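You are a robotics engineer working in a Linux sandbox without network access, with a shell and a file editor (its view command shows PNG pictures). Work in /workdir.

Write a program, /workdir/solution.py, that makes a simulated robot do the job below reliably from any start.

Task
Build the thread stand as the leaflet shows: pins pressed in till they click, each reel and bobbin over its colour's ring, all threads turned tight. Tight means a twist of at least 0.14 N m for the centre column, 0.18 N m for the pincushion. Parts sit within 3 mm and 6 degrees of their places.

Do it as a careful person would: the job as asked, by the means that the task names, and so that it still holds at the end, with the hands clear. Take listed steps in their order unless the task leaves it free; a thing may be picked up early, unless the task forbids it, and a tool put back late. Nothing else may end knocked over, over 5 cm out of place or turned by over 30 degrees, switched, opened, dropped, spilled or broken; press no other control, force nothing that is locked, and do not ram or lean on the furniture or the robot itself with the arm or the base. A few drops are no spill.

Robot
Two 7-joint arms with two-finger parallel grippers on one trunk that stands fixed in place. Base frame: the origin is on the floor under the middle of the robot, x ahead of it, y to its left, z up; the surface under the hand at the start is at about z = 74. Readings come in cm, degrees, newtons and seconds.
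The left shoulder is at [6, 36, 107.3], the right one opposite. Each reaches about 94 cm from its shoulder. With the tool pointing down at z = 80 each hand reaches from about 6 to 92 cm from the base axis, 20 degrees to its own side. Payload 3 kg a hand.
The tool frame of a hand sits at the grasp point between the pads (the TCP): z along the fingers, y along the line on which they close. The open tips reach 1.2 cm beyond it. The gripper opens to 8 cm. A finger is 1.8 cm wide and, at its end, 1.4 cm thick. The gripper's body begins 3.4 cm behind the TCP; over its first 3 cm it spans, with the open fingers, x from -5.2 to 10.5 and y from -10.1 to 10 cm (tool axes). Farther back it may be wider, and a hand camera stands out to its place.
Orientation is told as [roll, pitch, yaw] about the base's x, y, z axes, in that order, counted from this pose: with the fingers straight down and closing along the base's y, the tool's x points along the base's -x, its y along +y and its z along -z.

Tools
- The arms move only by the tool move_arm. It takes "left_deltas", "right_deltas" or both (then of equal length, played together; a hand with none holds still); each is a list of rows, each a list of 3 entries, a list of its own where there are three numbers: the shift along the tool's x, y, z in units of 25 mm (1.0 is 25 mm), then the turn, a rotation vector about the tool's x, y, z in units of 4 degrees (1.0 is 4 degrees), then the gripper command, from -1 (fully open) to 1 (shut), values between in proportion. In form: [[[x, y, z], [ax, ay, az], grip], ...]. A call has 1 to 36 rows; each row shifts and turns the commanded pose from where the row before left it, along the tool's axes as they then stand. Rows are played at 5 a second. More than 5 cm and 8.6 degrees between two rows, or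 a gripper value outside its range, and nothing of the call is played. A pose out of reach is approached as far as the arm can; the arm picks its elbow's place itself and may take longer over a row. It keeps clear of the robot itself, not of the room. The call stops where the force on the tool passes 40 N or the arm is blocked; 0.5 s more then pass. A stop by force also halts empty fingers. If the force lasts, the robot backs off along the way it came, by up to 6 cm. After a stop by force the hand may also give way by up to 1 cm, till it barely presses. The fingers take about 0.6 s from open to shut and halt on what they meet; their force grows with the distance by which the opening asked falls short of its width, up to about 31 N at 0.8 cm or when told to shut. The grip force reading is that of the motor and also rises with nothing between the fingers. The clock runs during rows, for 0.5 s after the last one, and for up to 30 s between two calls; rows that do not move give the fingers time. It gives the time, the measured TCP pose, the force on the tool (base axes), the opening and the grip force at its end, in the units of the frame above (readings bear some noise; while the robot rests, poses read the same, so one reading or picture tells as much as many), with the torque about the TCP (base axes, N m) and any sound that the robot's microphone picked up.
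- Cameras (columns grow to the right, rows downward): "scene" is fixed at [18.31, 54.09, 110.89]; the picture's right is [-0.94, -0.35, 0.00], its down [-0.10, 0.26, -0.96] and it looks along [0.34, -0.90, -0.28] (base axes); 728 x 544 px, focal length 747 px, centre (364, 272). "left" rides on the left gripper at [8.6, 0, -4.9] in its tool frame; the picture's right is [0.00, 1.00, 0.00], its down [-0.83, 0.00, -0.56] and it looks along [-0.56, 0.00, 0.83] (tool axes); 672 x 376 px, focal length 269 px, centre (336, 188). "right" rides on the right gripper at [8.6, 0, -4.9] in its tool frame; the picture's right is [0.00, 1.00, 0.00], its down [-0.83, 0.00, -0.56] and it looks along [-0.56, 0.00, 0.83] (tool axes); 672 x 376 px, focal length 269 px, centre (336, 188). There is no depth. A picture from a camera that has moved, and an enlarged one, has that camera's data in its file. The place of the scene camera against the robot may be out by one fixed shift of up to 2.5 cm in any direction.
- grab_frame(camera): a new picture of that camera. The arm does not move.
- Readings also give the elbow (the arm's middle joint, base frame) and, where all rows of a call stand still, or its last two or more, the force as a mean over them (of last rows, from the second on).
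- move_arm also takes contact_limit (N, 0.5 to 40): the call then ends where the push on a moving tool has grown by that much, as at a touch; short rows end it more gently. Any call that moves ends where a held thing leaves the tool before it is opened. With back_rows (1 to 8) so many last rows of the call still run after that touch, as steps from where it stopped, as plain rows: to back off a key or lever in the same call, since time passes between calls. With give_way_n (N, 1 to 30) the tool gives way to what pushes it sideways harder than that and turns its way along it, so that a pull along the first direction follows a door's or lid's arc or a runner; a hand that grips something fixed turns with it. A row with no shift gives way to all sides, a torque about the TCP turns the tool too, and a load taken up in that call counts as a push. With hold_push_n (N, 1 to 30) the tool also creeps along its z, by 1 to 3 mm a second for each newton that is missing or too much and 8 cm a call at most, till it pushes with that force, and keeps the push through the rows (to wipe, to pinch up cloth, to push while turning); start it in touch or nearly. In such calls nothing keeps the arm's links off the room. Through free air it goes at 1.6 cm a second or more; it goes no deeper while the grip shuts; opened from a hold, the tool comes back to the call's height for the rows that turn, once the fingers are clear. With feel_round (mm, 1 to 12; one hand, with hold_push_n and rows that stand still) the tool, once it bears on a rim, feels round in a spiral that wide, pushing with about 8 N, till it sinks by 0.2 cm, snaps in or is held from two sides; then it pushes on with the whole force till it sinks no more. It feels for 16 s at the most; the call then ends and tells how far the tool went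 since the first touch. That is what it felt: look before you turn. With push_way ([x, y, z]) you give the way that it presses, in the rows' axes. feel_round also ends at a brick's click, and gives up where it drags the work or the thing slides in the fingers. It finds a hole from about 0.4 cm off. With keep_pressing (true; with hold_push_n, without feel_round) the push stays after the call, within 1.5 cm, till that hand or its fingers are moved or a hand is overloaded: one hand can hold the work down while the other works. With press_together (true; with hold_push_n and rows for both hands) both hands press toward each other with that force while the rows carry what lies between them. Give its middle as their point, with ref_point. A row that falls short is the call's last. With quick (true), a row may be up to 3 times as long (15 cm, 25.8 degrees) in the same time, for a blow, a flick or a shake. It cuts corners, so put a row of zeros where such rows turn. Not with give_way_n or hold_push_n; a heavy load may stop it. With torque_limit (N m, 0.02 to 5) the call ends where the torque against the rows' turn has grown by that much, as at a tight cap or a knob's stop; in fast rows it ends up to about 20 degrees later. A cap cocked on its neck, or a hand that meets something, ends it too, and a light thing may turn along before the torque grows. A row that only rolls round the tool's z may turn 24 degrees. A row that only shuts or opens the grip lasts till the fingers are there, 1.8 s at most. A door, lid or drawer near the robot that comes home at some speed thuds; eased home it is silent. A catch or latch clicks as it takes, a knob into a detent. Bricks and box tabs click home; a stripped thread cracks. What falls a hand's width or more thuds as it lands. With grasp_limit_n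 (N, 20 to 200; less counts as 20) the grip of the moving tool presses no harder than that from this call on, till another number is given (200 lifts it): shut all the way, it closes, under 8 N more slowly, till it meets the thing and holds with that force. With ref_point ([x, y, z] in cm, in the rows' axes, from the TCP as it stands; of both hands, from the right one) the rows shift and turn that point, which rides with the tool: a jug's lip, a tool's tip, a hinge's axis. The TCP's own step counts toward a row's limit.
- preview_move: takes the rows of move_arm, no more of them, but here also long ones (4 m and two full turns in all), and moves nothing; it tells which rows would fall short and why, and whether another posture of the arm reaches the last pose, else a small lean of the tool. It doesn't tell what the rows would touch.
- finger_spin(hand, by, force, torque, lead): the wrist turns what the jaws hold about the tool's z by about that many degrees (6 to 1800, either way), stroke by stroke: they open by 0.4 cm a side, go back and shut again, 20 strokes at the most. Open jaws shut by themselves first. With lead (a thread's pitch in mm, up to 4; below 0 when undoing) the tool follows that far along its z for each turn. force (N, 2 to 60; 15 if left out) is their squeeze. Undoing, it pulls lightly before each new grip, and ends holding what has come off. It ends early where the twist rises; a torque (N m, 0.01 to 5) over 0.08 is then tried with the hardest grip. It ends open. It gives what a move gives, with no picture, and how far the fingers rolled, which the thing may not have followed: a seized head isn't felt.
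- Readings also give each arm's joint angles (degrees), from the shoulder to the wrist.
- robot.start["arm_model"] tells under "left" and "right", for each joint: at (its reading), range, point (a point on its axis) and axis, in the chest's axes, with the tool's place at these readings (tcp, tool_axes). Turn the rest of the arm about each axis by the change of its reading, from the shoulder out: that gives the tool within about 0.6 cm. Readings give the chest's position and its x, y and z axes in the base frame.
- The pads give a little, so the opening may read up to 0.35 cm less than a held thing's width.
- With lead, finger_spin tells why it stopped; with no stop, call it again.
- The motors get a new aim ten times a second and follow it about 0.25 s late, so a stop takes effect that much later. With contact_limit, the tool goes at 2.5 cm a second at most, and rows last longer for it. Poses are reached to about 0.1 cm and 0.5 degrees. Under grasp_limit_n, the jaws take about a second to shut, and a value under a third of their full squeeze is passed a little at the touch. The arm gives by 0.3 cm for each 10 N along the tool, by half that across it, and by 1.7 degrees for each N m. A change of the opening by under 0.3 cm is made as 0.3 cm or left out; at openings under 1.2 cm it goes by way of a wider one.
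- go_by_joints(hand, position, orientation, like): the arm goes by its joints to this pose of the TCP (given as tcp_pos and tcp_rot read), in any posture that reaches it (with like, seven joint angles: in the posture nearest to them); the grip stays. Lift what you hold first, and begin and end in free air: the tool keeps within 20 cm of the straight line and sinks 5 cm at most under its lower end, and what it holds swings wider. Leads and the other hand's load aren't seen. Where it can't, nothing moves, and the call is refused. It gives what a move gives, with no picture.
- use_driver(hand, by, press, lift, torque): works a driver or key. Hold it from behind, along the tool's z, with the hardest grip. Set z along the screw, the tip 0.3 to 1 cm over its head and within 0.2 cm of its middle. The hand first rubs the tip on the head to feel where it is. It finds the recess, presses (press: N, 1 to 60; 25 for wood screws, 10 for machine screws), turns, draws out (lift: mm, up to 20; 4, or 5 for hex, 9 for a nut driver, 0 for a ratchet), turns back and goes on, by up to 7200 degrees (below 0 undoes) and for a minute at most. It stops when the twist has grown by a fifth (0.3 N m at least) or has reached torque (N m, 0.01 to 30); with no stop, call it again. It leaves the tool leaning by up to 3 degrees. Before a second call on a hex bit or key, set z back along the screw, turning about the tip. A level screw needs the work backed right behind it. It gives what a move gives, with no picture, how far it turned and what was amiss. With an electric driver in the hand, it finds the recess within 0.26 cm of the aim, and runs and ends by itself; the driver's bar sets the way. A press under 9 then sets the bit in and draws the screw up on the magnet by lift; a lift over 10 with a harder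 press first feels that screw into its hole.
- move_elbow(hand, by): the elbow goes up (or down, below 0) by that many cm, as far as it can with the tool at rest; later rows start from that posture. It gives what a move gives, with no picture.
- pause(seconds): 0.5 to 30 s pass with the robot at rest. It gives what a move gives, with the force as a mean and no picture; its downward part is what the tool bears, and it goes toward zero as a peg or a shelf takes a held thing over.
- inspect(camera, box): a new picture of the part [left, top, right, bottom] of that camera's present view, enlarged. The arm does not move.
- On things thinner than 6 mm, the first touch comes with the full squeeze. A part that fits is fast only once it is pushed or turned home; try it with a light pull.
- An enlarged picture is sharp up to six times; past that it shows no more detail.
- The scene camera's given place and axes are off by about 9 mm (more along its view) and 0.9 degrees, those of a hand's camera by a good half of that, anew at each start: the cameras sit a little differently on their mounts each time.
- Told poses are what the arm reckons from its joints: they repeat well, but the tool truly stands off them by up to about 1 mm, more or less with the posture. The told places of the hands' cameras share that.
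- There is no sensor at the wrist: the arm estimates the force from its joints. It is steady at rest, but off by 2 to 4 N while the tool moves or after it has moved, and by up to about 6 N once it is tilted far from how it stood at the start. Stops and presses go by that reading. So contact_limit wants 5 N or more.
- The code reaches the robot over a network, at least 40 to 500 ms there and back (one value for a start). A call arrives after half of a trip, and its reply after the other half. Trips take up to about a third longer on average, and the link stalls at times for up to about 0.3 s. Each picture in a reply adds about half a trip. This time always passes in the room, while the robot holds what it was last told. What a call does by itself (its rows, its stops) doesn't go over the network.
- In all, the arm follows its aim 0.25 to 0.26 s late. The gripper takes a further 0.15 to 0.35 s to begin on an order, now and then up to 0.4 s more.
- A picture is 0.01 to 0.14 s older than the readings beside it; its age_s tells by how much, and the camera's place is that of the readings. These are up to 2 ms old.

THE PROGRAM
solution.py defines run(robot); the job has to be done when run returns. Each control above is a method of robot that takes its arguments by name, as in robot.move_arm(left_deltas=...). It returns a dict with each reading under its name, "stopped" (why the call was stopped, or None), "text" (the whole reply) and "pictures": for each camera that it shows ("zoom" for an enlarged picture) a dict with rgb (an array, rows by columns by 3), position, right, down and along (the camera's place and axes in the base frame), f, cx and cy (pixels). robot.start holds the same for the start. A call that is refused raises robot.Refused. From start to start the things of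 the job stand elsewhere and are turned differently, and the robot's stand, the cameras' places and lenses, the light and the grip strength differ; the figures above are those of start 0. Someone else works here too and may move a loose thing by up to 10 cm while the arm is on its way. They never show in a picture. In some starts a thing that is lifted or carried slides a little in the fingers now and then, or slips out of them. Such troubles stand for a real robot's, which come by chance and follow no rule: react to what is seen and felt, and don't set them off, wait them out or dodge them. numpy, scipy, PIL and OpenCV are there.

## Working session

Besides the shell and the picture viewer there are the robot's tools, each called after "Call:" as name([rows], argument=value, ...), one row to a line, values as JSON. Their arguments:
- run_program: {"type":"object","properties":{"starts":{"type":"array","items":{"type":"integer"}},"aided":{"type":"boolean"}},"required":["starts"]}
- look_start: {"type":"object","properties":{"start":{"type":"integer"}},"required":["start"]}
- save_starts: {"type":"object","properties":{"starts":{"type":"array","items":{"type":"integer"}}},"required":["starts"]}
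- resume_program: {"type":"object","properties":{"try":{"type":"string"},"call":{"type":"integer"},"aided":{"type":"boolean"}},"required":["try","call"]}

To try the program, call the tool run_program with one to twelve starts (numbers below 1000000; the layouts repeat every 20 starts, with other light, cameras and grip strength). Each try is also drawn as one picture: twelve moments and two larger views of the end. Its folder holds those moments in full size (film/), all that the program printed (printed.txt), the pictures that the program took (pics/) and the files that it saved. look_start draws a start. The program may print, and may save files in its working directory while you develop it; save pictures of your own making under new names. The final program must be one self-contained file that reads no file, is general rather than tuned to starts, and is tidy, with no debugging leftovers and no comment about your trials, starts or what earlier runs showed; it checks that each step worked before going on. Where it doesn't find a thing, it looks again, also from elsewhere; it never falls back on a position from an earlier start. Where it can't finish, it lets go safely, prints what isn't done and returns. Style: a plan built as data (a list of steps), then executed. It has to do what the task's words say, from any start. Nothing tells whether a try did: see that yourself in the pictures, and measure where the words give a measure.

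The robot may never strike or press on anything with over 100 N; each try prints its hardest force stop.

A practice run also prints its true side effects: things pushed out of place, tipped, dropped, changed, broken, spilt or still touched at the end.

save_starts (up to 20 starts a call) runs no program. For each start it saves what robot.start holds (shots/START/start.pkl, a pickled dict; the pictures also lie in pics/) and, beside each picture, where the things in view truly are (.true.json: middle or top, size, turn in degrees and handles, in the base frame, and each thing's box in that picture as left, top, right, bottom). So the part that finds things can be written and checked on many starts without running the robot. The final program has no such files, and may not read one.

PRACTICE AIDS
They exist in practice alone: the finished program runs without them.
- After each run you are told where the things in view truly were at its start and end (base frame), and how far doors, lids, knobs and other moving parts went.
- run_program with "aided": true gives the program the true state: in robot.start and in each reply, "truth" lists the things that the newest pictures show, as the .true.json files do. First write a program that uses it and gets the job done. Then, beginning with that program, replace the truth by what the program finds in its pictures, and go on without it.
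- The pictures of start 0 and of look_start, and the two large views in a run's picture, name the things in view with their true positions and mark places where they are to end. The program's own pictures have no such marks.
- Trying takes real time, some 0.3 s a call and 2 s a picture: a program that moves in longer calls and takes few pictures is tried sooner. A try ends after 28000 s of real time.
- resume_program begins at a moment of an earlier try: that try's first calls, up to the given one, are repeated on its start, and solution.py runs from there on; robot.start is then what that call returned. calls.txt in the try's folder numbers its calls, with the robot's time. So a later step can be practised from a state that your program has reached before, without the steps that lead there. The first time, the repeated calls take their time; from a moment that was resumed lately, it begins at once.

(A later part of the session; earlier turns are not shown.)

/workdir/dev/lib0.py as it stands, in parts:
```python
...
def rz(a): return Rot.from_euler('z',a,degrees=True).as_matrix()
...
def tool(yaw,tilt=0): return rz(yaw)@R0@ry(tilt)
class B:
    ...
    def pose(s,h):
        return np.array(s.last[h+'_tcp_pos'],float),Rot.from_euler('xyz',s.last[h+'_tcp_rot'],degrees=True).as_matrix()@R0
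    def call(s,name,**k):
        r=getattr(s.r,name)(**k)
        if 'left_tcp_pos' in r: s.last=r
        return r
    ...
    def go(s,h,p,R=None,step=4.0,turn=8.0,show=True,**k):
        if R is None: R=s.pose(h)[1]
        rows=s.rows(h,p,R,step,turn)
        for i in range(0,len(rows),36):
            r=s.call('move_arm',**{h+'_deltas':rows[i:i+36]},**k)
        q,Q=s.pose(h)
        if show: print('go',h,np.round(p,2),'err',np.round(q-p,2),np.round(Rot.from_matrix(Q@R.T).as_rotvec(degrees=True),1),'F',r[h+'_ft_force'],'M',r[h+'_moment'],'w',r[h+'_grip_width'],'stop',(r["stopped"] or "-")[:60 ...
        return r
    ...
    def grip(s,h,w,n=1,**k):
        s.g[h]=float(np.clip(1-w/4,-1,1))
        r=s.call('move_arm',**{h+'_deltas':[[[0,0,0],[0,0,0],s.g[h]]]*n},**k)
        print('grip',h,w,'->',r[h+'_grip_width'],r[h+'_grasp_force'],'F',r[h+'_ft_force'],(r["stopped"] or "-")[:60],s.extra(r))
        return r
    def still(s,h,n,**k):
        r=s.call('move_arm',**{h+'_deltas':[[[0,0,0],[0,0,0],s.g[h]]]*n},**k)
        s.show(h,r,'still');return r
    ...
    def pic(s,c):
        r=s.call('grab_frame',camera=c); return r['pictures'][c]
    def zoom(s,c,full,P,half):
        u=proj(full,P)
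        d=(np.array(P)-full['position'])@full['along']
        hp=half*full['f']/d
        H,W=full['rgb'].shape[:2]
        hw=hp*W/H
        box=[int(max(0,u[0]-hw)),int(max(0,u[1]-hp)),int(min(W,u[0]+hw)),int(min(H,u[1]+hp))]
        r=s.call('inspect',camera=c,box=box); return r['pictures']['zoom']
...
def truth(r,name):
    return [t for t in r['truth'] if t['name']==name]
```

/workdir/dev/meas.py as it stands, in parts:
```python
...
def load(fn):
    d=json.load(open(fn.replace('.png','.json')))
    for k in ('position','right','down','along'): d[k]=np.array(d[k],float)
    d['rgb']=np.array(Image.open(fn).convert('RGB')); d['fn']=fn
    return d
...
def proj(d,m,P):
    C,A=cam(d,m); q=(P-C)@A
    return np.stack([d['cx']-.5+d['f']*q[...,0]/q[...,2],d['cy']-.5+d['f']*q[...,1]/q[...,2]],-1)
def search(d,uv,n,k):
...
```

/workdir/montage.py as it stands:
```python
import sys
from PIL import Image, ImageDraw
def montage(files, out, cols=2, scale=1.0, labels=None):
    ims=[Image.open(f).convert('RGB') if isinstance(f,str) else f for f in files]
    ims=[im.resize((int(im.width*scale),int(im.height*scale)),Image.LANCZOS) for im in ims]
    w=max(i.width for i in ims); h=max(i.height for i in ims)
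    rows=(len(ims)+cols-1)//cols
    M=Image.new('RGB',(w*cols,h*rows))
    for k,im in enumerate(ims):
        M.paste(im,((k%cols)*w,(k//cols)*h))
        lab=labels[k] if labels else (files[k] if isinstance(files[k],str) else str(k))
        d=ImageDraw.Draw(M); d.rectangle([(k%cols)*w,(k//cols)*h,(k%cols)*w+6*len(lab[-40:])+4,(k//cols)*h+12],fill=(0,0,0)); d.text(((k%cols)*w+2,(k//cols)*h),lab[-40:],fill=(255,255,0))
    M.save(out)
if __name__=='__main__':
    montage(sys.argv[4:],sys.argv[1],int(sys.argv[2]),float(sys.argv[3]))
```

View /workdir/pics/m2.png

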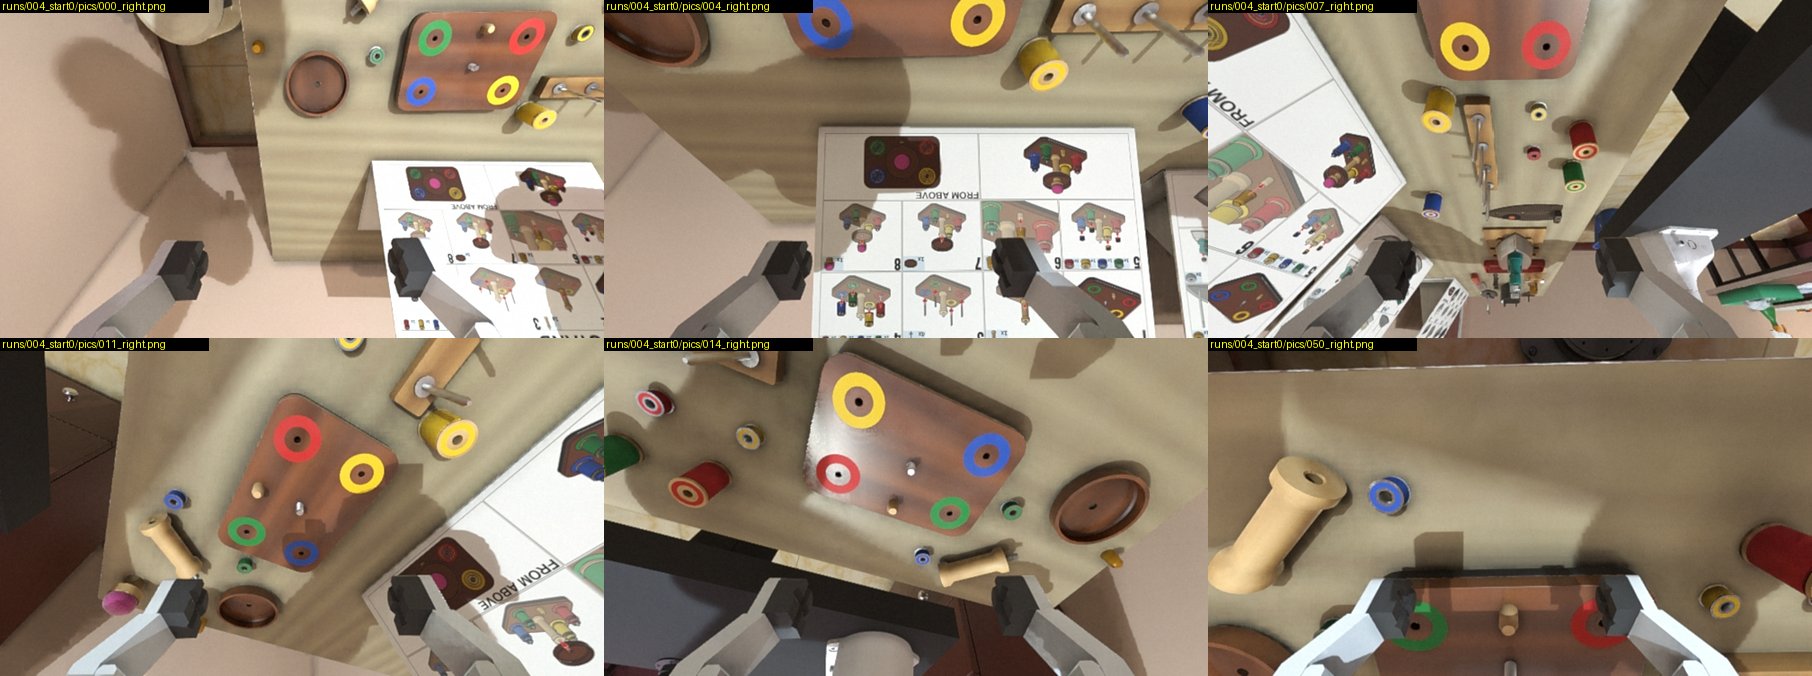

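```bash
cd /workdir; cat > dev/m1.py <<'EOF'
import sys; sys.path.insert(0,'dev')
from meas import *
views=[load(f'runs/004_start0/pics/{n}.png') for n in ['000_right','004_right','007_right','011_right','014_right','005_zoom','008_zoom','012_zoom','015_zoom']]
th=np.linspace(0,2*np.pi,48,endpoint=False)
# x: mount6, base x y z yaw, a, b, ro, ri, 
def pts(x,dth=0):
    c,s=np.cos(np.radians(x[9])),np.sin(np.radians(x[9])); out=[]
    for sx,sy in [(1,1),(1,-1),(-1,1),(-1,-1)]:
        for r in x[12:14]:
            X=sx*x[10]+r*np.cos(th+dth);Y=sy*x[11]+r*np.sin(th+dth)
            out.append(np.stack([x[6]+c*X-s*Y,x[7]+s*X+c*Y,x[8]+0*X],1))
    return np.concatenate(out)
x=np.array([0,0,0,0,0,0,46,-26.5,76.2,-90,6.6,3.8,2.1,1.1])
# start from blobs
def blobs(d):
    hsv=cv2.cvtColor(d['rgb'],cv2.COLOR_RGB2HSV).astype(int); return hsv
for it,k in enumerate([9,8,6,5,4,3,3,2,2,1.5,1.5]):
    obs=[]
    for d in views:
        sc=d['f']/268.8
        uv=proj(d,x,pts(x)); t=proj(d,x,pts(x,1e-3))-uv; n=np.stack([t[:,1],-t[:,0]],1); n/=np.linalg.norm(n,axis=1)[:,None]
        q,ok=search(d,uv,n,k*(sc if k>3 else 1)); 
        if it<3:
            ok&=(np.arange(len(ok))//48)%2==0
        obs.append((q,n,ok))
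    free=np.arange(10) if it<3 else np.arange(14)
    def res(z):
        y=x.copy(); y[free]=z; P=pts(y)
        return np.concatenate([((proj(d,y,P)-q)*n).sum(1)[ok] for d,(q,n,ok) in zip(views,obs)]+[y[:6]*.5])
    r=least_squares(res,x[free],loss='cauchy',f_scale=max(.3,k/4)); x[free]=r.x
    print(k,np.round(x,3),np.median(abs(r.fun)))
P=pts(x)
for d,(q,n,ok) in zip(views,obs):
    e=((proj(d,x,P)-q)*n).sum(1); 
    A=n[ok]; sh=np.linalg.lstsq(A,np.clip(e[ok],-1,1),rcond=None)[0]
    print(d['fn'],d['f'],ok.sum(),np.median(abs(e[ok])),'shift px',sh.round(2),d['age_s'])
np.save('dev/x004.npy',x)
EOF
python3 dev/m1.py
```

```text
9 [  0.455  -1.195  -0.176  -1.321  -0.663   0.369  46.112 -26.414  74.627
 -89.71    6.6     3.8     2.1     1.1  ] 2.2213377612999174
8 [  0.647  -0.656  -0.241  -0.32   -0.944   0.481  46.086 -26.42   74.707
 -89.886   6.6     3.8     2.1     1.1  ] 1.972681823053893
6 [  0.682  -0.655  -0.228  -0.234  -0.975   0.469  46.093 -26.416  74.659
 -89.743   6.6     3.8     2.1     1.1  ] 1.6444208850138629
5 [ 3.5800e-01  2.3100e-01 -6.4700e-01  1.4000e-02 -4.4900e-01  8.2300e-01
  4.6037e+01 -2.6352e+01  7.6204e+01 -8.9944e+01  6.2200e+00  3.6090e+00
  2.1560e+00  1.1750e+00] 0.24812124654410772
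4 [ 3.5700e-01  2.6000e-01 -6.6300e-01  1.3000e-02 -4.5000e-01  8.2500e-01
  4.6035e+01 -2.6349e+01  7.6263e+01 -8.9946e+01  6.2090e+00  3.6030e+00
  2.1580e+00  1.1810e+00] 0.20778899836926554
3 [ 3.5700e-01  2.5600e-01 -6.6000e-01  1.0000e-02 -4.5000e-01  8.2200e-01
  4.6036e+01 -2.6349e+01  7.6259e+01 -8.9941e+01  6.2090e+00  3.6030e+00
  2.1580e+00  1.1810e+00] 0.20771344580890128
3 [ 3.5700e-01  2.5600e-01 -6.6000e-01  1.0000e-02 -4.5000e-01  8.2200e-01
  4.6036e+01 -2.6349e+01  7.6259e+01 -8.9941e+01  6.2090e+00  3.6030e+00
  2.1580e+00  1.1810e+00] 0.20707875563547246
2 [ 3.5700e-01  2.5000e-01 -6.5600e-01  4.0000e-03 -4.4800e-01  8.1500e-01
  4.6037e+01 -2.6350e+01  7.6253e+01 -8.9932e+01  6.2080e+00  3.6030e+00
  2.1580e+00  1.1810e+00] 0.20400635067757444
2 [ 3.5700e-01  2.5000e-01 -6.5600e-01  4.0000e-03 -4.4800e-01  8.1500e-01
  4.6037e+01 -2.6350e+01  7.6253e+01 -8.9932e+01  6.2080e+00  3.6030e+00
  2.1580e+00  1.1810e+00] 0.2041573467660337
1.5 [ 3.5700e-01  2.4600e-01 -6.5300e-01 -2.0000e-03 -4.4600e-01  8.1000e-01
  4.6037e+01 -2.6350e+01  7.6250e+01 -8.9925e+01  6.2080e+00  3.6030e+00
  2.1580e+00  1.1810e+00] 0.20309421991372345
1.5 [ 3.5700e-01  2.4600e-01 -6.5300e-01 -2.0000e-03 -4.4600e-01  8.1000e-01
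  4.6037e+01 -2.6350e+01  7.6250e+01 -8.9925e+01  6.2080e+00  3.6030e+00
  2.1580e+00  1.1810e+00] 0.20298909127353945
runs/004_start0/pics/000_right.png 268.8 384 0.241693961790823 shift px [-0.02 -0.09] 0.103
runs/004_start0/pics/004_right.png 268.8 164 0.13184529272456524 shift px [ 0.   -0.07] 0.11
runs/004_start0/pics/007_right.png 268.8 192 0.6825183199411088 shift px [-0.03 -0.96] 0.094
runs/004_start0/pics/011_right.png 268.8 384 0.20973083587122573 shift px [-0.28  0.09] 0.117
runs/004_start0/pics/014_right.png 268.8 384 0.15969341916040145 shift px [ 0.17 -0.14] 0.105
runs/004_start0/pics/005_zoom.png 341.4 165 0.4654188794636862 shift px [0.66 0.11] 0.097
runs/004_start0/pics/008_zoom.png 330.2 192 0.2862839117725357 shift px [-0.3   0.34] 0.095
runs/004_start0/pics/012_zoom.png 531.9 372 0.08780501233824566 shift px [0.03 0.  ] 0.094
runs/004_start0/pics/015_zoom.png 476.6 381 0.2000969696735923 shift px [0.01 0.07] 0.092
```

```bash
cd /workdir; for n in 004_right 005_zoom 007_right 008_zoom 011_right 012_zoom 014_right 015_zoom 019_right 020_zoom 022_right 023_zoom; do echo $n $(cat runs/004_start0/pics/$n.json); done; head -5 runs/004_start0/printed.txt | cut -c1-400; cat runs/004_start0/calls.txt | head -14
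```

```text
004_right {"position": [41.02, -26.41, 97.05], "right": [-0.0001, 1.0, 0.0026], "down": [0.5847, -0.002, 0.8112], "along": [0.8112, 0.0016, -0.5847], "f": 268.8, "cx": 336.0, "cy": 188.0, "age_s": 0.11}
005_zoom {"position": [41.02, -26.43, 97.04], "right": [-0.0006, 1.0, 0.0029], "down": [0.5848, -0.002, 0.8112], "along": [0.8112, 0.0022, -0.5848], "f": 341.4, "cx": 339.2, "cy": 238.8, "age_s": 0.097}
007_right {"position": [45.99, -30.91, 97.01], "right": [-1.0, -0.0033, -0.0016], "down": [-0.0033, 0.582, 0.8132], "along": [-0.0017, 0.8132, -0.582], "f": 268.8, "cx": 336.0, "cy": 188.0, "age_s": 0.094}
008_zoom {"position": [46.02, -30.96, 96.99], "right": [-1.0, -0.0041, -0.0016], "down": [-0.0037, 0.5822, 0.8131], "along": [-0.0023, 0.8131, -0.5822], "f": 330.2, "cx": 336.6, "cy": 231.0, "age_s": 0.095}
011_right {"position": [38.97, -13.89, 97.09], "right": [0.8671, 0.4982, 0.0015], "down": [0.411, -0.717, 0.5631], "along": [0.2816, -0.4875, -0.8264], "f": 268.8, "cx": 336.0, "cy": 188.0, "age_s": 0.117}
012_zoom {"position": [38.95, -13.9, 97.1], "right": [0.8664, 0.4993, 0.0018], "down": [0.4118, -0.7166, 0.563], "along": [0.2824, -0.487, -0.8265], "f": 531.9, "cx": 341.9, "cy": 188.0, "age_s": 0.094}
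014_right {"position": [54.61, -21.88, 97.01], "right": [0.3989, -0.917, -0.0012], "down": [-0.7572, -0.3301, 0.5636], "along": [-0.5172, -0.2239, -0.8261], "f": 268.8, "cx": 336.0, "cy": 188.0, "age_s": 0.105}
015_zoom {"position": [54.62, -21.88, 97.09], "right": [0.399, -0.917, -0.0011], "down": [-0.7574, -0.3303, 0.5633], "along": [-0.5169, -0.2239, -0.8263], "f": 476.6, "cx": 319.2, "cy": 267.8, "age_s": 0.092}
019_right {"position": [22.0, -40.38, 86.67], "right": [0.0042, 1.0, -0.0079], "down": [0.9434, -0.0014, 0.3317], "along": [0.3317, -0.0088, -0.9434], "f": 268.8, "cx": 336.0, "cy": 188.0, "age_s": 0.124}
020_zoom {"position": [21.96, -40.35, 86.65], "right": [0.004, 1.0, -0.008], "down": [0.9434, -0.0011, 0.3318], "along": [0.3318, -0.0089, -0.9433], "f": 711.1, "cx": 336.0, "cy": -121.4, "age_s": 0.091}
022_right {"position": [30.79, -39.72, 85.63], "right": [0.0032, 1.0, 0.0004], "down": [0.9444, -0.0032, 0.3287], "along": [0.3287, -0.0007, -0.9444], "f": 268.8, "cx": 336.0, "cy": 188.0, "age_s": 0.109}
023_zoom {"position": [30.76, -39.74, 85.63], "right": [0.0035, 1.0, 0.0007], "down": [0.944, -0.0036, 0.3299], "along": [0.3299, -0.0004, -0.944], "f": 1770.8, "cx": 355.8, "cy": -862.6, "age_s": 0.096}
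go left [ 45  25 105] err [ 0.03 -0.12 -0.04] [ 0.  -0.1  0. ] F [0.8, -0.8, -1.2] M [0.19, 0.04, 0.06] w 7.99 stop None ["left joints allow a turn about the tool's z of: [270.0, -110.0]"]
[-19.88, -19.2, -0.3, 138.39, -0.12, 60.78, -20.15]
go right [ 50.76 -26.5   95.34] err [-0.01 -0.02 -0.01] [-0.  -0.  -0.1] F [-0.1, -0.3, 0.5] M [0.09, 0.14, -0.17] w 7.99 stop None ["right joints allow a turn about the tool's z of: [150.0, -240.0]"]
go right [ 46.   -21.24  95.34] err [ 0.01 -0.09 -0.07] [ 0.1 -0.1  0.2] F [0.8, 0.3, 0.7] M [-0.05, 0.35, -0.01] w 7.99 stop None ["right joints allow a turn about the tool's z of: [220.0, -110.0]"]
go right [ 43.3  -21.45  92.1 ] err [-0.08 -0.    0.07] [-0.1 -0.  -0.3] F [0.4, 0.6, 0.8] M [0.02, 0.32, 0.05] w 7.99 stop None ["right joints allow a turn about the tool's z of: [80.0, -290.0]"]
1 3.0 s move_arm
2 5.2 s move_arm
3 5.3 s grab_frame
4 5.5 s inspect
5 8.6 s move_arm
6 8.8 s grab_frame
7 9.0 s inspect
8 13.5 s move_arm
9 13.6 s grab_frame
10 13.8 s inspect
11 17.4 s move_arm
12 17.6 s grab_frame
13 17.8 s inspect
14 22.5 s move_arm
```

```bash
cd /workdir; tail -2 runs/006_start1/calls.txt; cat > solution.py <<'EOF'
import sys; sys.path.insert(0,'/workdir/dev')
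from lib0 import *
def run(robot):
    b=B(robot); h='right'; b.g[h]=1
    b.last=b.call('pause',seconds=0.5)
    s=b.pic('scene'); Bc=np.array([66.1,-25.9,76.2]); Rb=rz(30.3)
    H={k:Bc+Rb@np.array([x*6.2,y*3.6,0]) for k,(x,y) in dict(red=(-1,-1),green=(1,-1),blue=(1,1),yellow=(-1,1)).items()}
    def T(n): 
        r=b.call('grab_frame',camera='scene'); print([(t['name'],t['centre'],t['tilt'],t['foot_top_z']) for t in truth(r,n)])
    for i,(k,yaw,off) in enumerate([('yellow',0,(0,0)),('red',60,(0.1,0)),('blue',30,(0,0.2)),('green',0,(0.3,0))]):
        if i:
            P=np.array([64.5,-11.5+5*i,81.2]); R=tool(0)
            b.go(h,P+[0,0,14],R,show=False); b.go(h,P+[0,0,3],R,show=False); b.go(h,P,R,step=1.5,contact_limit=8); b.grip(h,0)
            b.go(h,P+[0,0,3],R,step=0.5,show=False)
        b.go(h,b.pose(h)[0]*[1,1,0]+[0,0,95],show=False)
        R=tool(yaw); G=H[k]+[off[0],off[1],6.7]
        print('=====',k)
        b.go(h,G*[1,1,0]+[0,0,95],R,show=False); b.go(h,G+[0,0,0.6],R); b.still(h,3); b.pic(h)
        b.go(h,G-[0,0,1.5],R,step=0.15,contact_limit=6); b.still(h,3)
        if i==0:
            for F in (5,10,15,20,25): b.still(h,8,hold_push_n=F)
        elif i==1:
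            b.still(h,15,hold_push_n=25)
        else:
            b.still(h,10,hold_push_n=25,feel_round=4)
        b.zoom('scene',s,G-[0,0,3],5)
        b.grip(h,2.5); b.go(h,G+[0,0,12],R); T('reel pin')
    T('stand base')
EOF
```

```text
69 205.6 s grab_frame
70 205.8 s inspect
```

Call:
resume_program(try="runs/006_start1", call=70, aided=true)

```text
start 1: the program ran to its end; ended at 323 s after 70 calls; force stops 0; side effects: none; picture: runs/007_start1/film.png
truly, at the start (base frame, cm): stand base middle [66.1, -25.9, 75.8], turned 31.0 degrees; red reel middle [82.9, 1.7, 76.1], turned -90.0 degrees; red bobbin middle [56.0, -44.9, 74.6], turned -18.0 degrees; yellow reel middle [54.8, 1.4, 76.1], turned 85.0 degrees; yellow bobbin middle [50.9, -11.5, 74.6], turned -3.0 degrees; blue reel middle [47.2, -6.0, 76.1], turned 7.0 degrees; blue bobbin middle [59.7, -10.9, 74.6], turned 132.0 degrees; green reel middle [69.2, 0.9, 76.1], turned -146.0 degrees; green bobbin middle [50.0, -34.7, 74.6], turned -175.0 degrees; thimble middle [59.4, -54.4, 75.1], turned 23.0 degrees; button dish middle [65.5, -44.5, 74.9], turned 90.0 degrees; reel pin middle [64.5, 3.5, 78.4], turned 90.0 degrees; reel pin middle [64.5, -1.5, 78.4], turned 90.0 degrees; reel pin middle [64.5, -6.5, 78.4], turned 90.0 degrees; reel pin middle [64.5, -11.5, 78.4], turned 90.0 degrees; centre column middle [47.7, -47.3, 75.6], turned 57.0 degrees
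truly, at the end (base frame, cm): stand base middle [66.1, -25.9, 75.8], turned 30.0 degrees; red reel middle [82.9, 1.7, 76.1], turned -90.0 degrees; red bobbin middle [56.0, -44.9, 74.6], turned -18.0 degrees; yellow reel middle [54.8, 1.4, 76.1], turned 85.0 degrees; yellow bobbin middle [50.9, -11.5, 74.6], turned -3.0 degrees; blue reel middle [47.2, -6.0, 76.1], turned 7.0 degrees; blue bobbin middle [59.7, -10.9, 74.6], turned 132.0 degrees; green reel middle [69.2, 0.9, 76.1], turned -146.0 degrees; green bobbin middle [50.0, -34.7, 74.6], turned -175.0 degrees; thimble middle [59.4, -54.4, 75.1], turned 23.0 degrees; button dish middle [65.5, -44.5, 74.9], turned 90.0 degrees; reel pin middle [73.3, -25.8, 79.0], turned 92.0 degrees; reel pin middle [69.6, -19.6, 79.3], turned 139.0 degrees; reel pin middle [60.7, -28.8, 77.4], turned -169.0 degrees; reel pin middle [61.4, -26.8, 76.7], turned 72.0 degrees; centre column middle [66.1, -25.9, 81.3], turned 176.0 degrees
-0.7, 0.0, -0.4] M [-0.24, 0.12, 0.06] w 0.46 stop - []
still t 268.8 [69.6, -19.52, 83.44] [0.0, 0.2, 30.1] F [-0.8, 0.2, -1.2] M [-0.21, 0.07, 0.08] w 0.46 43.6 stop - []
go right [ 69.64 -19.46  81.4 ] err [-0.03 -0.09  1.  ] [-0.1  0.2  0.1] F [0.2, -0.1, -2.3] M [-0.1, 0.0, 0.11] w 0.46 stop stopped in row 10 (right hand): the force on the tool change []
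still t 272.7 [69.62, -19.55, 82.4] [0.0, 0.2, 30.1] F [-0.5, -0.2, -2.8] M [-0.11, 0.05, 0.11] w 0.46 44.4 stop - []
still t 289.9 [69.66, -19.55, 81.99] [0.0, -0.3, 31.1] F [-2.4, 0.4, 6.9] M [-0.17, 0.05, -0.04] w 0.46 44.6 stop - ['the right tool went since the first touch: [0.01, -0.01, -0.3]']
grip right 2.5 -> 2.46 0.1 F [-1.8, -0.3, -0.5] - []
go right [ 69.64 -19.46  94.9 ] err [-0.06 -0.12 -0.52] [ 0.   0.1 -0.6] F [0.0, 0.4, -1.2] M [-0.14, 0.17, 0.04] w 2.46 stop - []
[('reel pin', [64.5, 3.5, 78.4], 0, [74.5, 82.2]), ('reel pin', [69.6, -19.6, 79.3], 1, [75.5, 83.2]), ('reel pin', [60.7, -28.8, 77.4], 81, [75.8, 79.1]), ('reel pin', [61.4, -26.8, 76.7], 94, [75.4, 78.1])]
go right [64.5  3.5 81.2] err [-0.1  -0.05 -0.06] [0.  0.  0.1] F [0.5, 0.0, -0.2] M [-0.11, 0.08, 0.09] w 2.46 stop - []
grip right 0 -> 0.46 44.0 F [0.5, 0.5, -0.1] - []
===== green
go right [ 73.57 -25.88  83.5 ] err [-0.02  0.02  0.11] [ 0.2 -0.1  0.3] F [-1.5, 0.5, -1.0] M [-0.19, -0.06, -0.1] w 0.46 stop - []
still t 307.4 [73.56, -25.87, 83.56] [0.2, 0.0, 0.3] F [-1.2, 0.5, -1.1] M [-0.27, -0.06, -0.03] w 0.46 44.8 stop - []
go right [ 73.57 -25.88  81.4 ] err [0.03 0.03 1.39] [0.2 0.  0.3] F [-0.5, -0.1, 0.7] M [-0.23, 0.12, 0.15] w 0.46 stop stopped in row 9 (right hand): the force on the tool changed []
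still t 311.1 [73.6, -25.85, 82.79] [0.2, 0.0, 0.3] F [-0.7, -0.1, 0.7] M [-0.22, 0.13, 0.15] w 0.46 44.4 stop - []
still t 319.1 [73.27, -25.67, 81.71] [-1.2, 0.5, -0.2] F [-1.4, -0.2, 2.8] M [-0.19, 0.05, -0.05] w 0.46 43.8 stop stopped in row 10 (right hand): it sank and bears again, or  ['the right tool went since the first touch: [-0.31, 0.18, -1.07]', 'heard: snap']
grip right 2.5 -> 2.46 0.0 F [-1.0, 0.6, -0.4] - []
go right [ 73.57 -25.88  94.9 ] err [ 0.1  -0.08 -0.08] [-0.1  0.3 -0.2] F [0.0, 1.2, -0.2] M [-0.34, 0.1, 0.07] w 2.46 stop - []
[('reel pin', [73.3, -25.8, 79.0], 1, [75.1, 82.8]), ('reel pin', [69.6, -19.6, 79.3], 1, [75.5, 83.2]), ('reel pin', [60.7, -28.8, 77.4], 81, [75.8, 79.1]), ('reel pin', [61.4, -26.8, 76.7], 94, [75.4, 78.1])]
[('stand base', [66.1, -25.9, 75.8], 0, [74.0, 77.7])]
```

```bash
cd /workdir; cut -c1-260 runs/007_start1/printed.txt | head -30;  python3 montage.py pics/m2.png 4 0.68 $(ls runs/007_start1/pics/*.png | grep -v scene | tail -8)
```

```text
===== yellow
go right [ 58.93 -25.92  83.5 ] err [ 0.01 -0.04  0.06] [-0.2 -0.2  0.4] F [-0.7, -0.3, -0.4] M [-0.14, 0.07, -0.05] w 0.46 stop - []
still t 211.9 [58.93, -25.97, 83.53] [-0.2, -0.1, 0.4] F [-0.1, -0.3, -1.0] M [-0.11, 0.09, -0.09] w 0.46 44.3 stop - []
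go right [ 58.93 -25.92  81.4 ] err [ 0.07 -0.04  1.43] [-0.3 -0.1  0.4] F [-0.9, -0.2, 0.0] M [-0.08, -0.05, -0.01] w 0.46 stop stopped in row 8 (right hand): the force on the tool changed []
still t 215.6 [59.0, -25.96, 82.83] [-0.3, -0.1, -0.1] F [-1.3, 0.2, -0.2] M [-0.17, -0.06, -0.15] w 0.46 43.7 stop - []
still t 217.8 [59.03, -25.94, 82.83] [-0.3, 0.0, -0.1] F [-2.6, -0.1, 4.2] M [-0.2, 0.04, -0.15] w 0.46 44.5 stop - []
still t 220.0 [59.04, -25.95, 82.83] [-0.3, -0.2, -0.1] F [-2.9, 0.0, 10.2] M [-0.15, 0.12, -0.08] w 0.46 43.9 stop - []
still t 222.2 [59.07, -25.93, 82.82] [-0.3, -0.2, -0.1] F [-3.5, -0.1, 14.2] M [-0.17, 0.18, -0.09] w 0.46 44.0 stop - []
still t 224.4 [59.19, -25.88, 82.81] [-0.4, -0.5, -0.2] F [-2.7, -0.8, 20.0] M [-0.29, 0.15, -0.06] w 0.46 44.6 stop - []
still t 226.6 [59.26, -25.89, 82.79] [-0.3, -0.6, -0.1] F [-2.1, -0.5, 24.0] M [-0.26, 0.0, -0.12] w 0.46 43.7 stop - []
grip right 2.5 -> 2.46 0.2 F [-0.8, 0.2, -0.1] - []
go right [ 58.93 -25.92  94.9 ] err [-0.16 -0.08 -1.18] [0.1 0.5 0.3] F [-1.2, 0.3, -1.5] M [-0.19, 0.06, 0.04] w 2.46 stop - []
[('reel pin', [64.5, 3.5, 78.4], 0, [74.5, 82.2]), ('reel pin', [64.5, -1.5, 78.4], 0, [74.5, 82.2]), ('reel pin', [64.5, -6.5, 78.4], 0, [74.5, 82.2]), ('reel pin', [61.4, -26.9, 76.7], 94, [75.4, 78.1])]
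go right [64.5 -6.5 81.2] err [ 0.01 -0.02 -0.02] [0.2 0.2 0.1] F [-1.2, 0.0, 1.2] M [-0.22, 0.04, -0.03] w 2.46 stop - []
grip right 0 -> 0.46 44.1 F [-1.1, 0.1, 1.1] - []
===== red
go right [ 62.66 -32.14  83.5 ] err [ 0.06  0.02 -0.01] [-0.3 -0.1  0.1] F [-2.6, 0.6, -1.3] M [-0.13, -0.17, 0.13] w 0.46 stop - []
still t 244.7 [62.73, -32.12, 83.5] [-0.2, 0.2, 60.1] F [-2.5, 0.6, -0.9] M [-0.16, -0.15, 0.09] w 0.46 44.0 stop - []
go right [ 62.66 -32.14  81.4 ] err [0.09 0.04 1.42] [-0.3 -0.1  0.1] F [-1.6, -0.8, 0.4] M [-0.17, 0.09, 0.06] w 0.46 stop stopped in row 8 (right hand): the force on the tool changed []
still t 248.3 [62.75, -32.1, 82.81] [-0.2, 0.2, 60.1] F [-1.6, -0.8, 0.4] M [-0.18, 0.09, 0.06] w 0.46 44.5 stop - []
still t 251.9 [62.97, -32.01, 82.77] [-0.3, 0.2, 60.1] F [-6.4, 0.0, 26.9] M [-0.19, 0.29, 0.01] w 0.46 44.4 stop - []
grip right 2.5 -> 2.46 0.0 F [-0.6, -0.5, 1.0] - []
go right [ 62.66 -32.14  94.9 ] err [-0.23 -0.14 -1.21] [ 0.2 -0.1  0.1] F [-1.7, -0.4, -1.3] M [-0.09, -0.04, 0.02] w 2.46 stop - []
[('reel pin', [64.5, 3.5, 78.4], 0, [74.5, 82.2]), ('reel pin', [64.5, -1.5, 78.4], 0, [74.5, 82.2]), ('reel pin', [60.7, -28.8, 77.4], 81, [75.8, 79.1]), ('reel pin', [61.4, -26.8, 76.7], 94, [75.4, 78.1])]
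go right [64.5 -1.5 81.2] err [-0.03 -0.03 -0.04] [0.  0.  0.1] F [-0.6, 0.8, 1.0] M [-0.28, 0.11, -0.04] w 2.46 stop - []
grip right 0 -> 0.46 44.2 F [-0.3, 0.9, 1.1] - []
===== blue
go right [ 69.64 -19.46  83.5 ] err [-0.02 -0.04 -0.02] [0.  0.  0.1] F [-0.7, 0.0, -0.4] M [-0.24, 0.12, 0.06] w 0.46 stop - []
still t 268.8 [69.6, -19.52, 83.44] [0.0, 0.2, 30.1] F [-0.8, 0.2, -1.2] M [-0.21, 0.07, 0.08] w 0.46 43.6 stop - []
go right [ 69.64 -19.46  81.4 ] err [-0.03 -0.09  1.  ] [-0.1  0.2  0.1] F [0.2, -0.1, -2.3] M [-0.1, 0.0, 0.11] w 0.46 stop stopped in row 10 (right hand): the force on the tool change []
```

View /workdir/pics/m2.png

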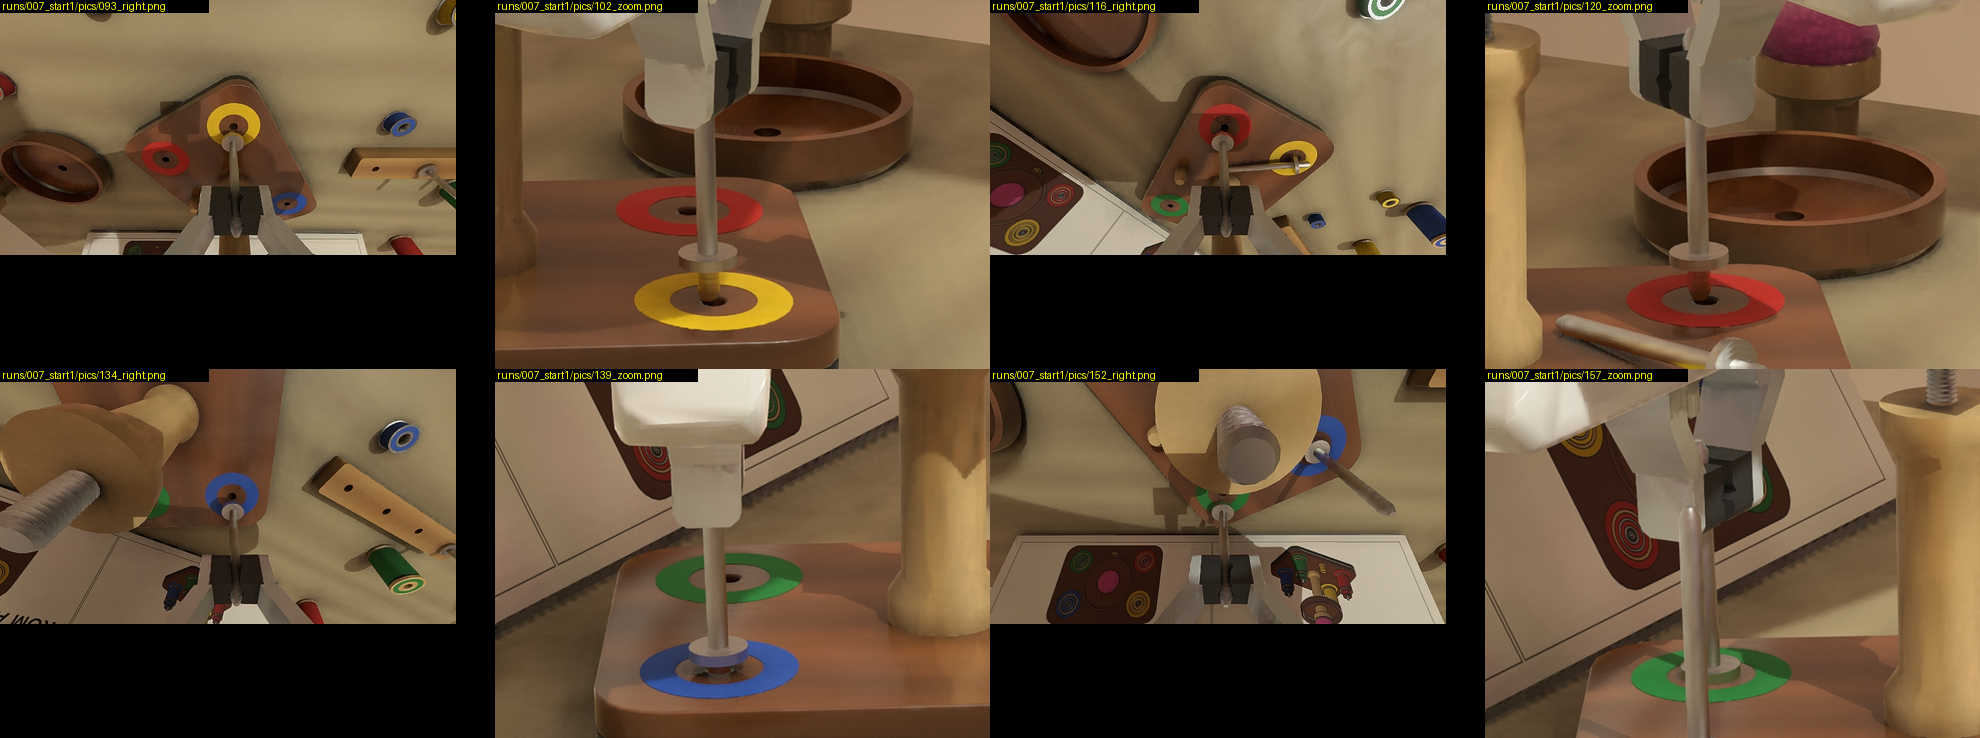

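```bash
cd /workdir; cat > dev/mos.py <<'EOF'
import sys; sys.path.insert(0,'dev'); sys.path.insert(0,'.')
from meas import *
from montage import montage
ims=[];labs=[]
for s in [0,2,3,4,6,8,10,11,12,14,15,18]:
    d=load(f'shots/{s}/pics/000_scene.png')
    th=[t for c in ['scene','left','right'] for t in json.load(open(f'shots/{s}/pics/000_{c}.true.json'))['things'] if t['name']=='reel pin']
    x0=th[0]['centre'][0]; y0=(max(t['centre'][1] for t in th)+min(t['centre'][1] for t in th))/2
    k=4.5
    X,Y=np.meshgrid(np.arange(45,-30,-1/k),np.arange(45,-62,-1/k),indexing='ij')
    uv=proj(d,np.zeros(6),np.stack([X+x0,Y+y0,74+0*X],-1)).astype(np.float32)
    im=cv2.remap(d['rgb'],uv[...,0],uv[...,1],cv2.INTER_LINEAR)
    for g in range(-60,50,10):
        cv2.line(im,(int((45-g)*k),0),(int((45-g)*k),6),(255,255,0)); cv2.line(im,(0,int((45-g)*k)),(6,int((45-g)*k)),(255,255,0))
        for g2 in range(-30,50,10): cv2.circle(im,(int((45-g)*k),int((45-g2)*k)),1,(0,255,255) if g or g2 else (255,0,0),-1)
    ims.append(Image.fromarray(im)); labs.append(f'{s} rack {x0},{y0}')
montage(ims,'pics/m2.png',4,1,labs)
EOF
python3 dev/mos.py
```

```text
(no output)
```

View /workdir/pics/m2.png

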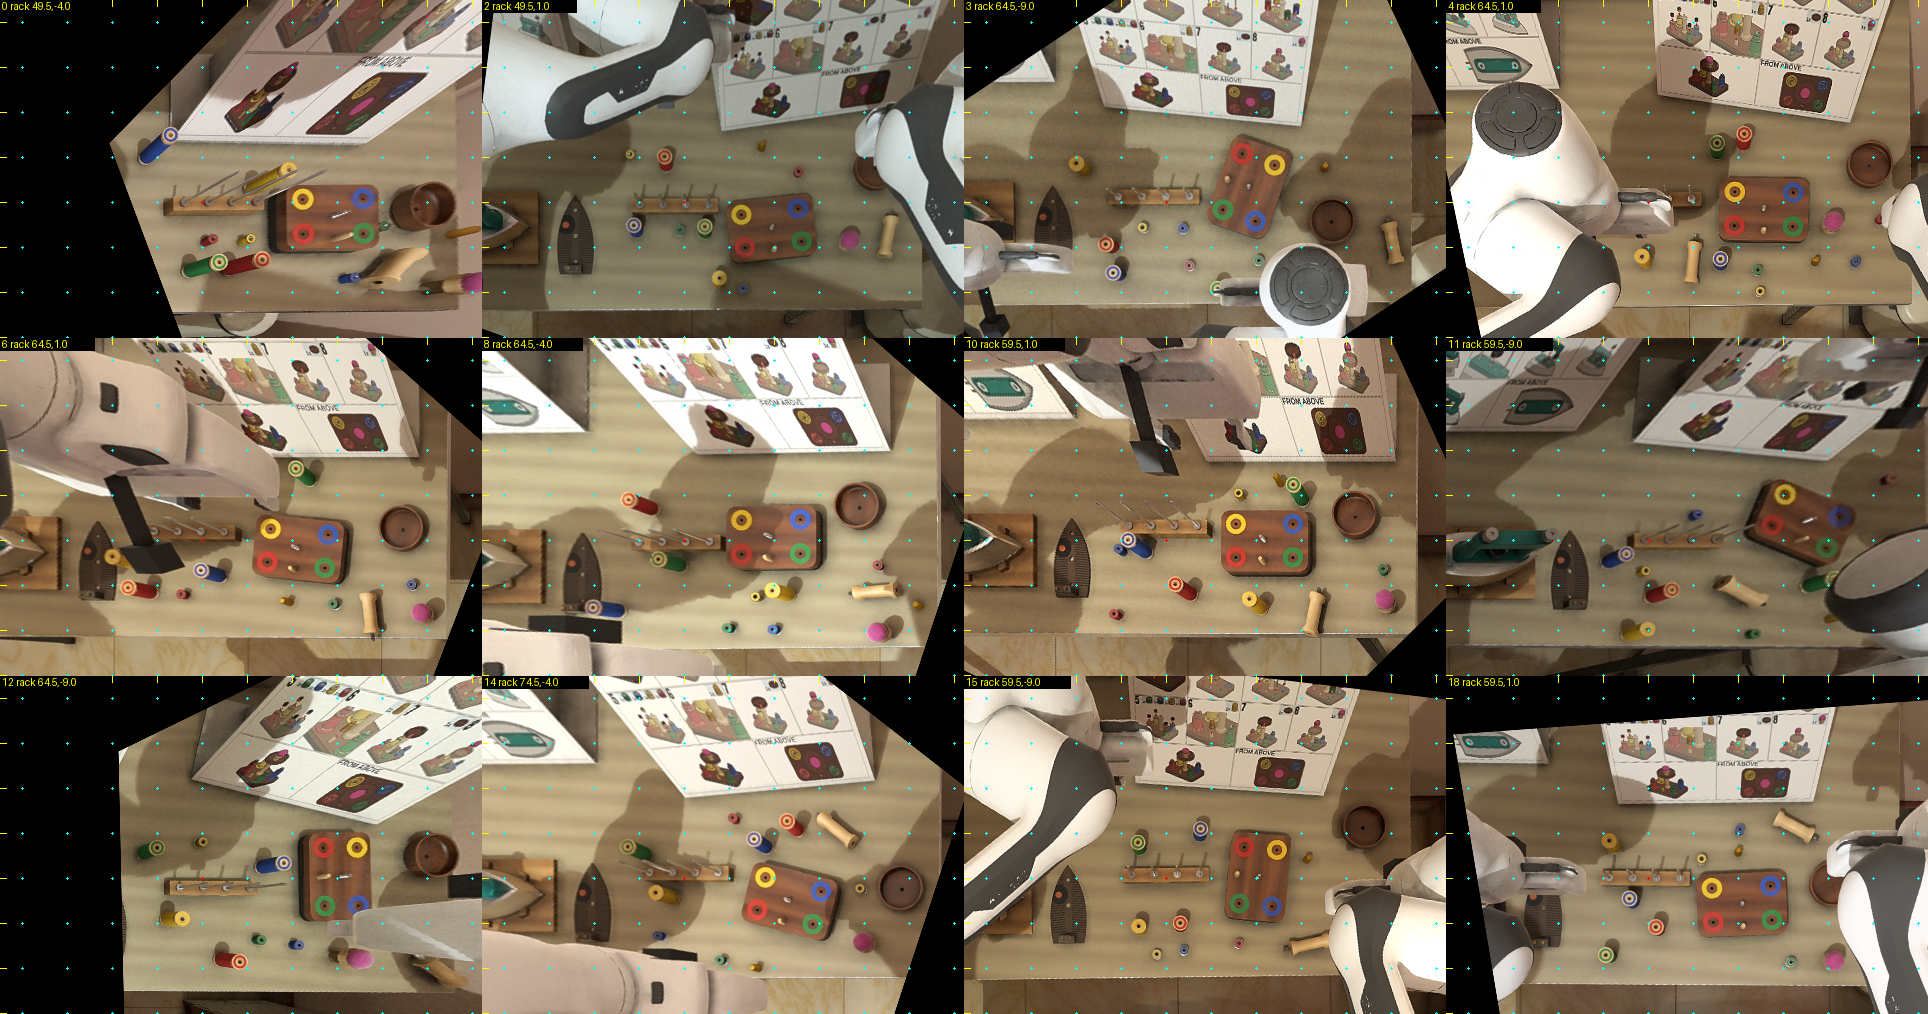

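```bash
cd /workdir; cat > solution.py <<'EOF'
import sys; sys.path.insert(0,'/workdir/dev')
from lib0 import *
import time
def run(robot):
    t0=time.time()
    b=B(robot); h='right'; b.g[h]=1-2.5/4
    b.last=b.call('pause',seconds=0.5)
    s=b.pic('scene'); Bc=np.array([66.1,-25.9,76.2]); Rb=rz(30.3)
    def T(n,c='scene'): 
        r=b.call('grab_frame',camera=c); print([(t['name'],t['centre'],t['tilt'],t['foot_top_z']) for t in truth(r,n)]); return truth(r,n)
    # tracking
    p0,R=b.pose(h)
    for d in [0,0,(.05,0,0),(.05,0,0),(-.05,0,0),(-.05,0,0),(0,.05,0),(0,-.1,0),(0,.05,0),(0,0,-.3),(0,0,-.3),(0,0,-.3),(0,0,.9),0,0]:
        dd=np.zeros(3)+d
        r=b.call('move_arm',right_deltas=[[(R.T@dd/2.5).tolist(),[0,0,0],b.g[h]]]); p1=b.pose(h)[0]-p0
        r=b.call('pause',seconds=0.7); print(d,p1.round(2),(b.pose(h)[0]-p0).round(2),r[h+'_tcp_rot'])
    print('real',time.time()-t0)
    show=np.array([52,-6,96.])
    def pick(P,R,w):
        b.go(h,b.pose(h)[0]*[1,1,0]+[0,0,96],show=False); b.grip(h,w); b.go(h,P*[1,1,0]+[0,0,96],R,show=False); b.go(h,P+[0,0,5],R,show=False); b.go(h,P,R,step=1.5,contact_limit=8); b.grip(h,0); b.go(h,P*[1,1,0]+[0,0,96],R,show=False)
    def view(R,half=3.5,dz=2):
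        b.go(h,show,R); b.still(h,3); b.zoom('scene',s,show+R[:,2]*dz,half)
    def place(P,R,w,F=0):
        b.go(h,P*[1,1,0]+[0,0,96],R,show=False); b.go(h,P+[0,0,7],R,show=False); b.still(h,3); b.pic(h)
        b.go(h,P+[0,0,-.5],R,step=.4,contact_limit=6); b.zoom('scene',s,P-[0,0,1],4)
        if F: b.still(h,10,hold_push_n=F,feel_round=4)
        b.grip(h,w); b.go(h,P*[1,1,0]+[0,0,96],R,show=False)
    pin=np.array([73.28,-25.8,76.45])
    # reel
    pick(np.array([54.8,1.4,77.8]),tool(0),5); view(tool(0)); view(tool(-65,70))
    place(pin+[0,0,3.8],tool(-60),4.5); T('yellow reel')
    pick(np.array([59.7,-10.9,75.4]),tool(0),4); view(tool(0),2,1); view(tool(-65,70),2,1)
    place(pin+[0,0,4.2+1.4],tool(-60),3.5); T('blue bobbin')
    pick(np.array([59.4,-54.4,76.4]),tool(0),4); view(tool(0),2,1); view(tool(-65,70),2,1)
    b.go(h,[59.4,-54.4,96],tool(0)); b.go(h,[59.4,-54.4,76.4],tool(0),contact_limit=8); b.grip(h,4)
    print('real',time.time()-t0)
    pick(np.array([65.5,-44.5-4.6,75.9]),tool(0),2.5); b.pic(h); b.go(h,show+[0,-4.6,0],tool(0)); b.zoom('scene',s,show+[0,0,-1],4.5)
    place(Bc+[0,-4.6,8.8+1.9],tool(0),2.5); T('button dish')
    b.go(h,[60,-50,100],tool(0)); b.pic(h)
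    print('real',time.time()-t0)
EOF
```

```text
(no output)
```

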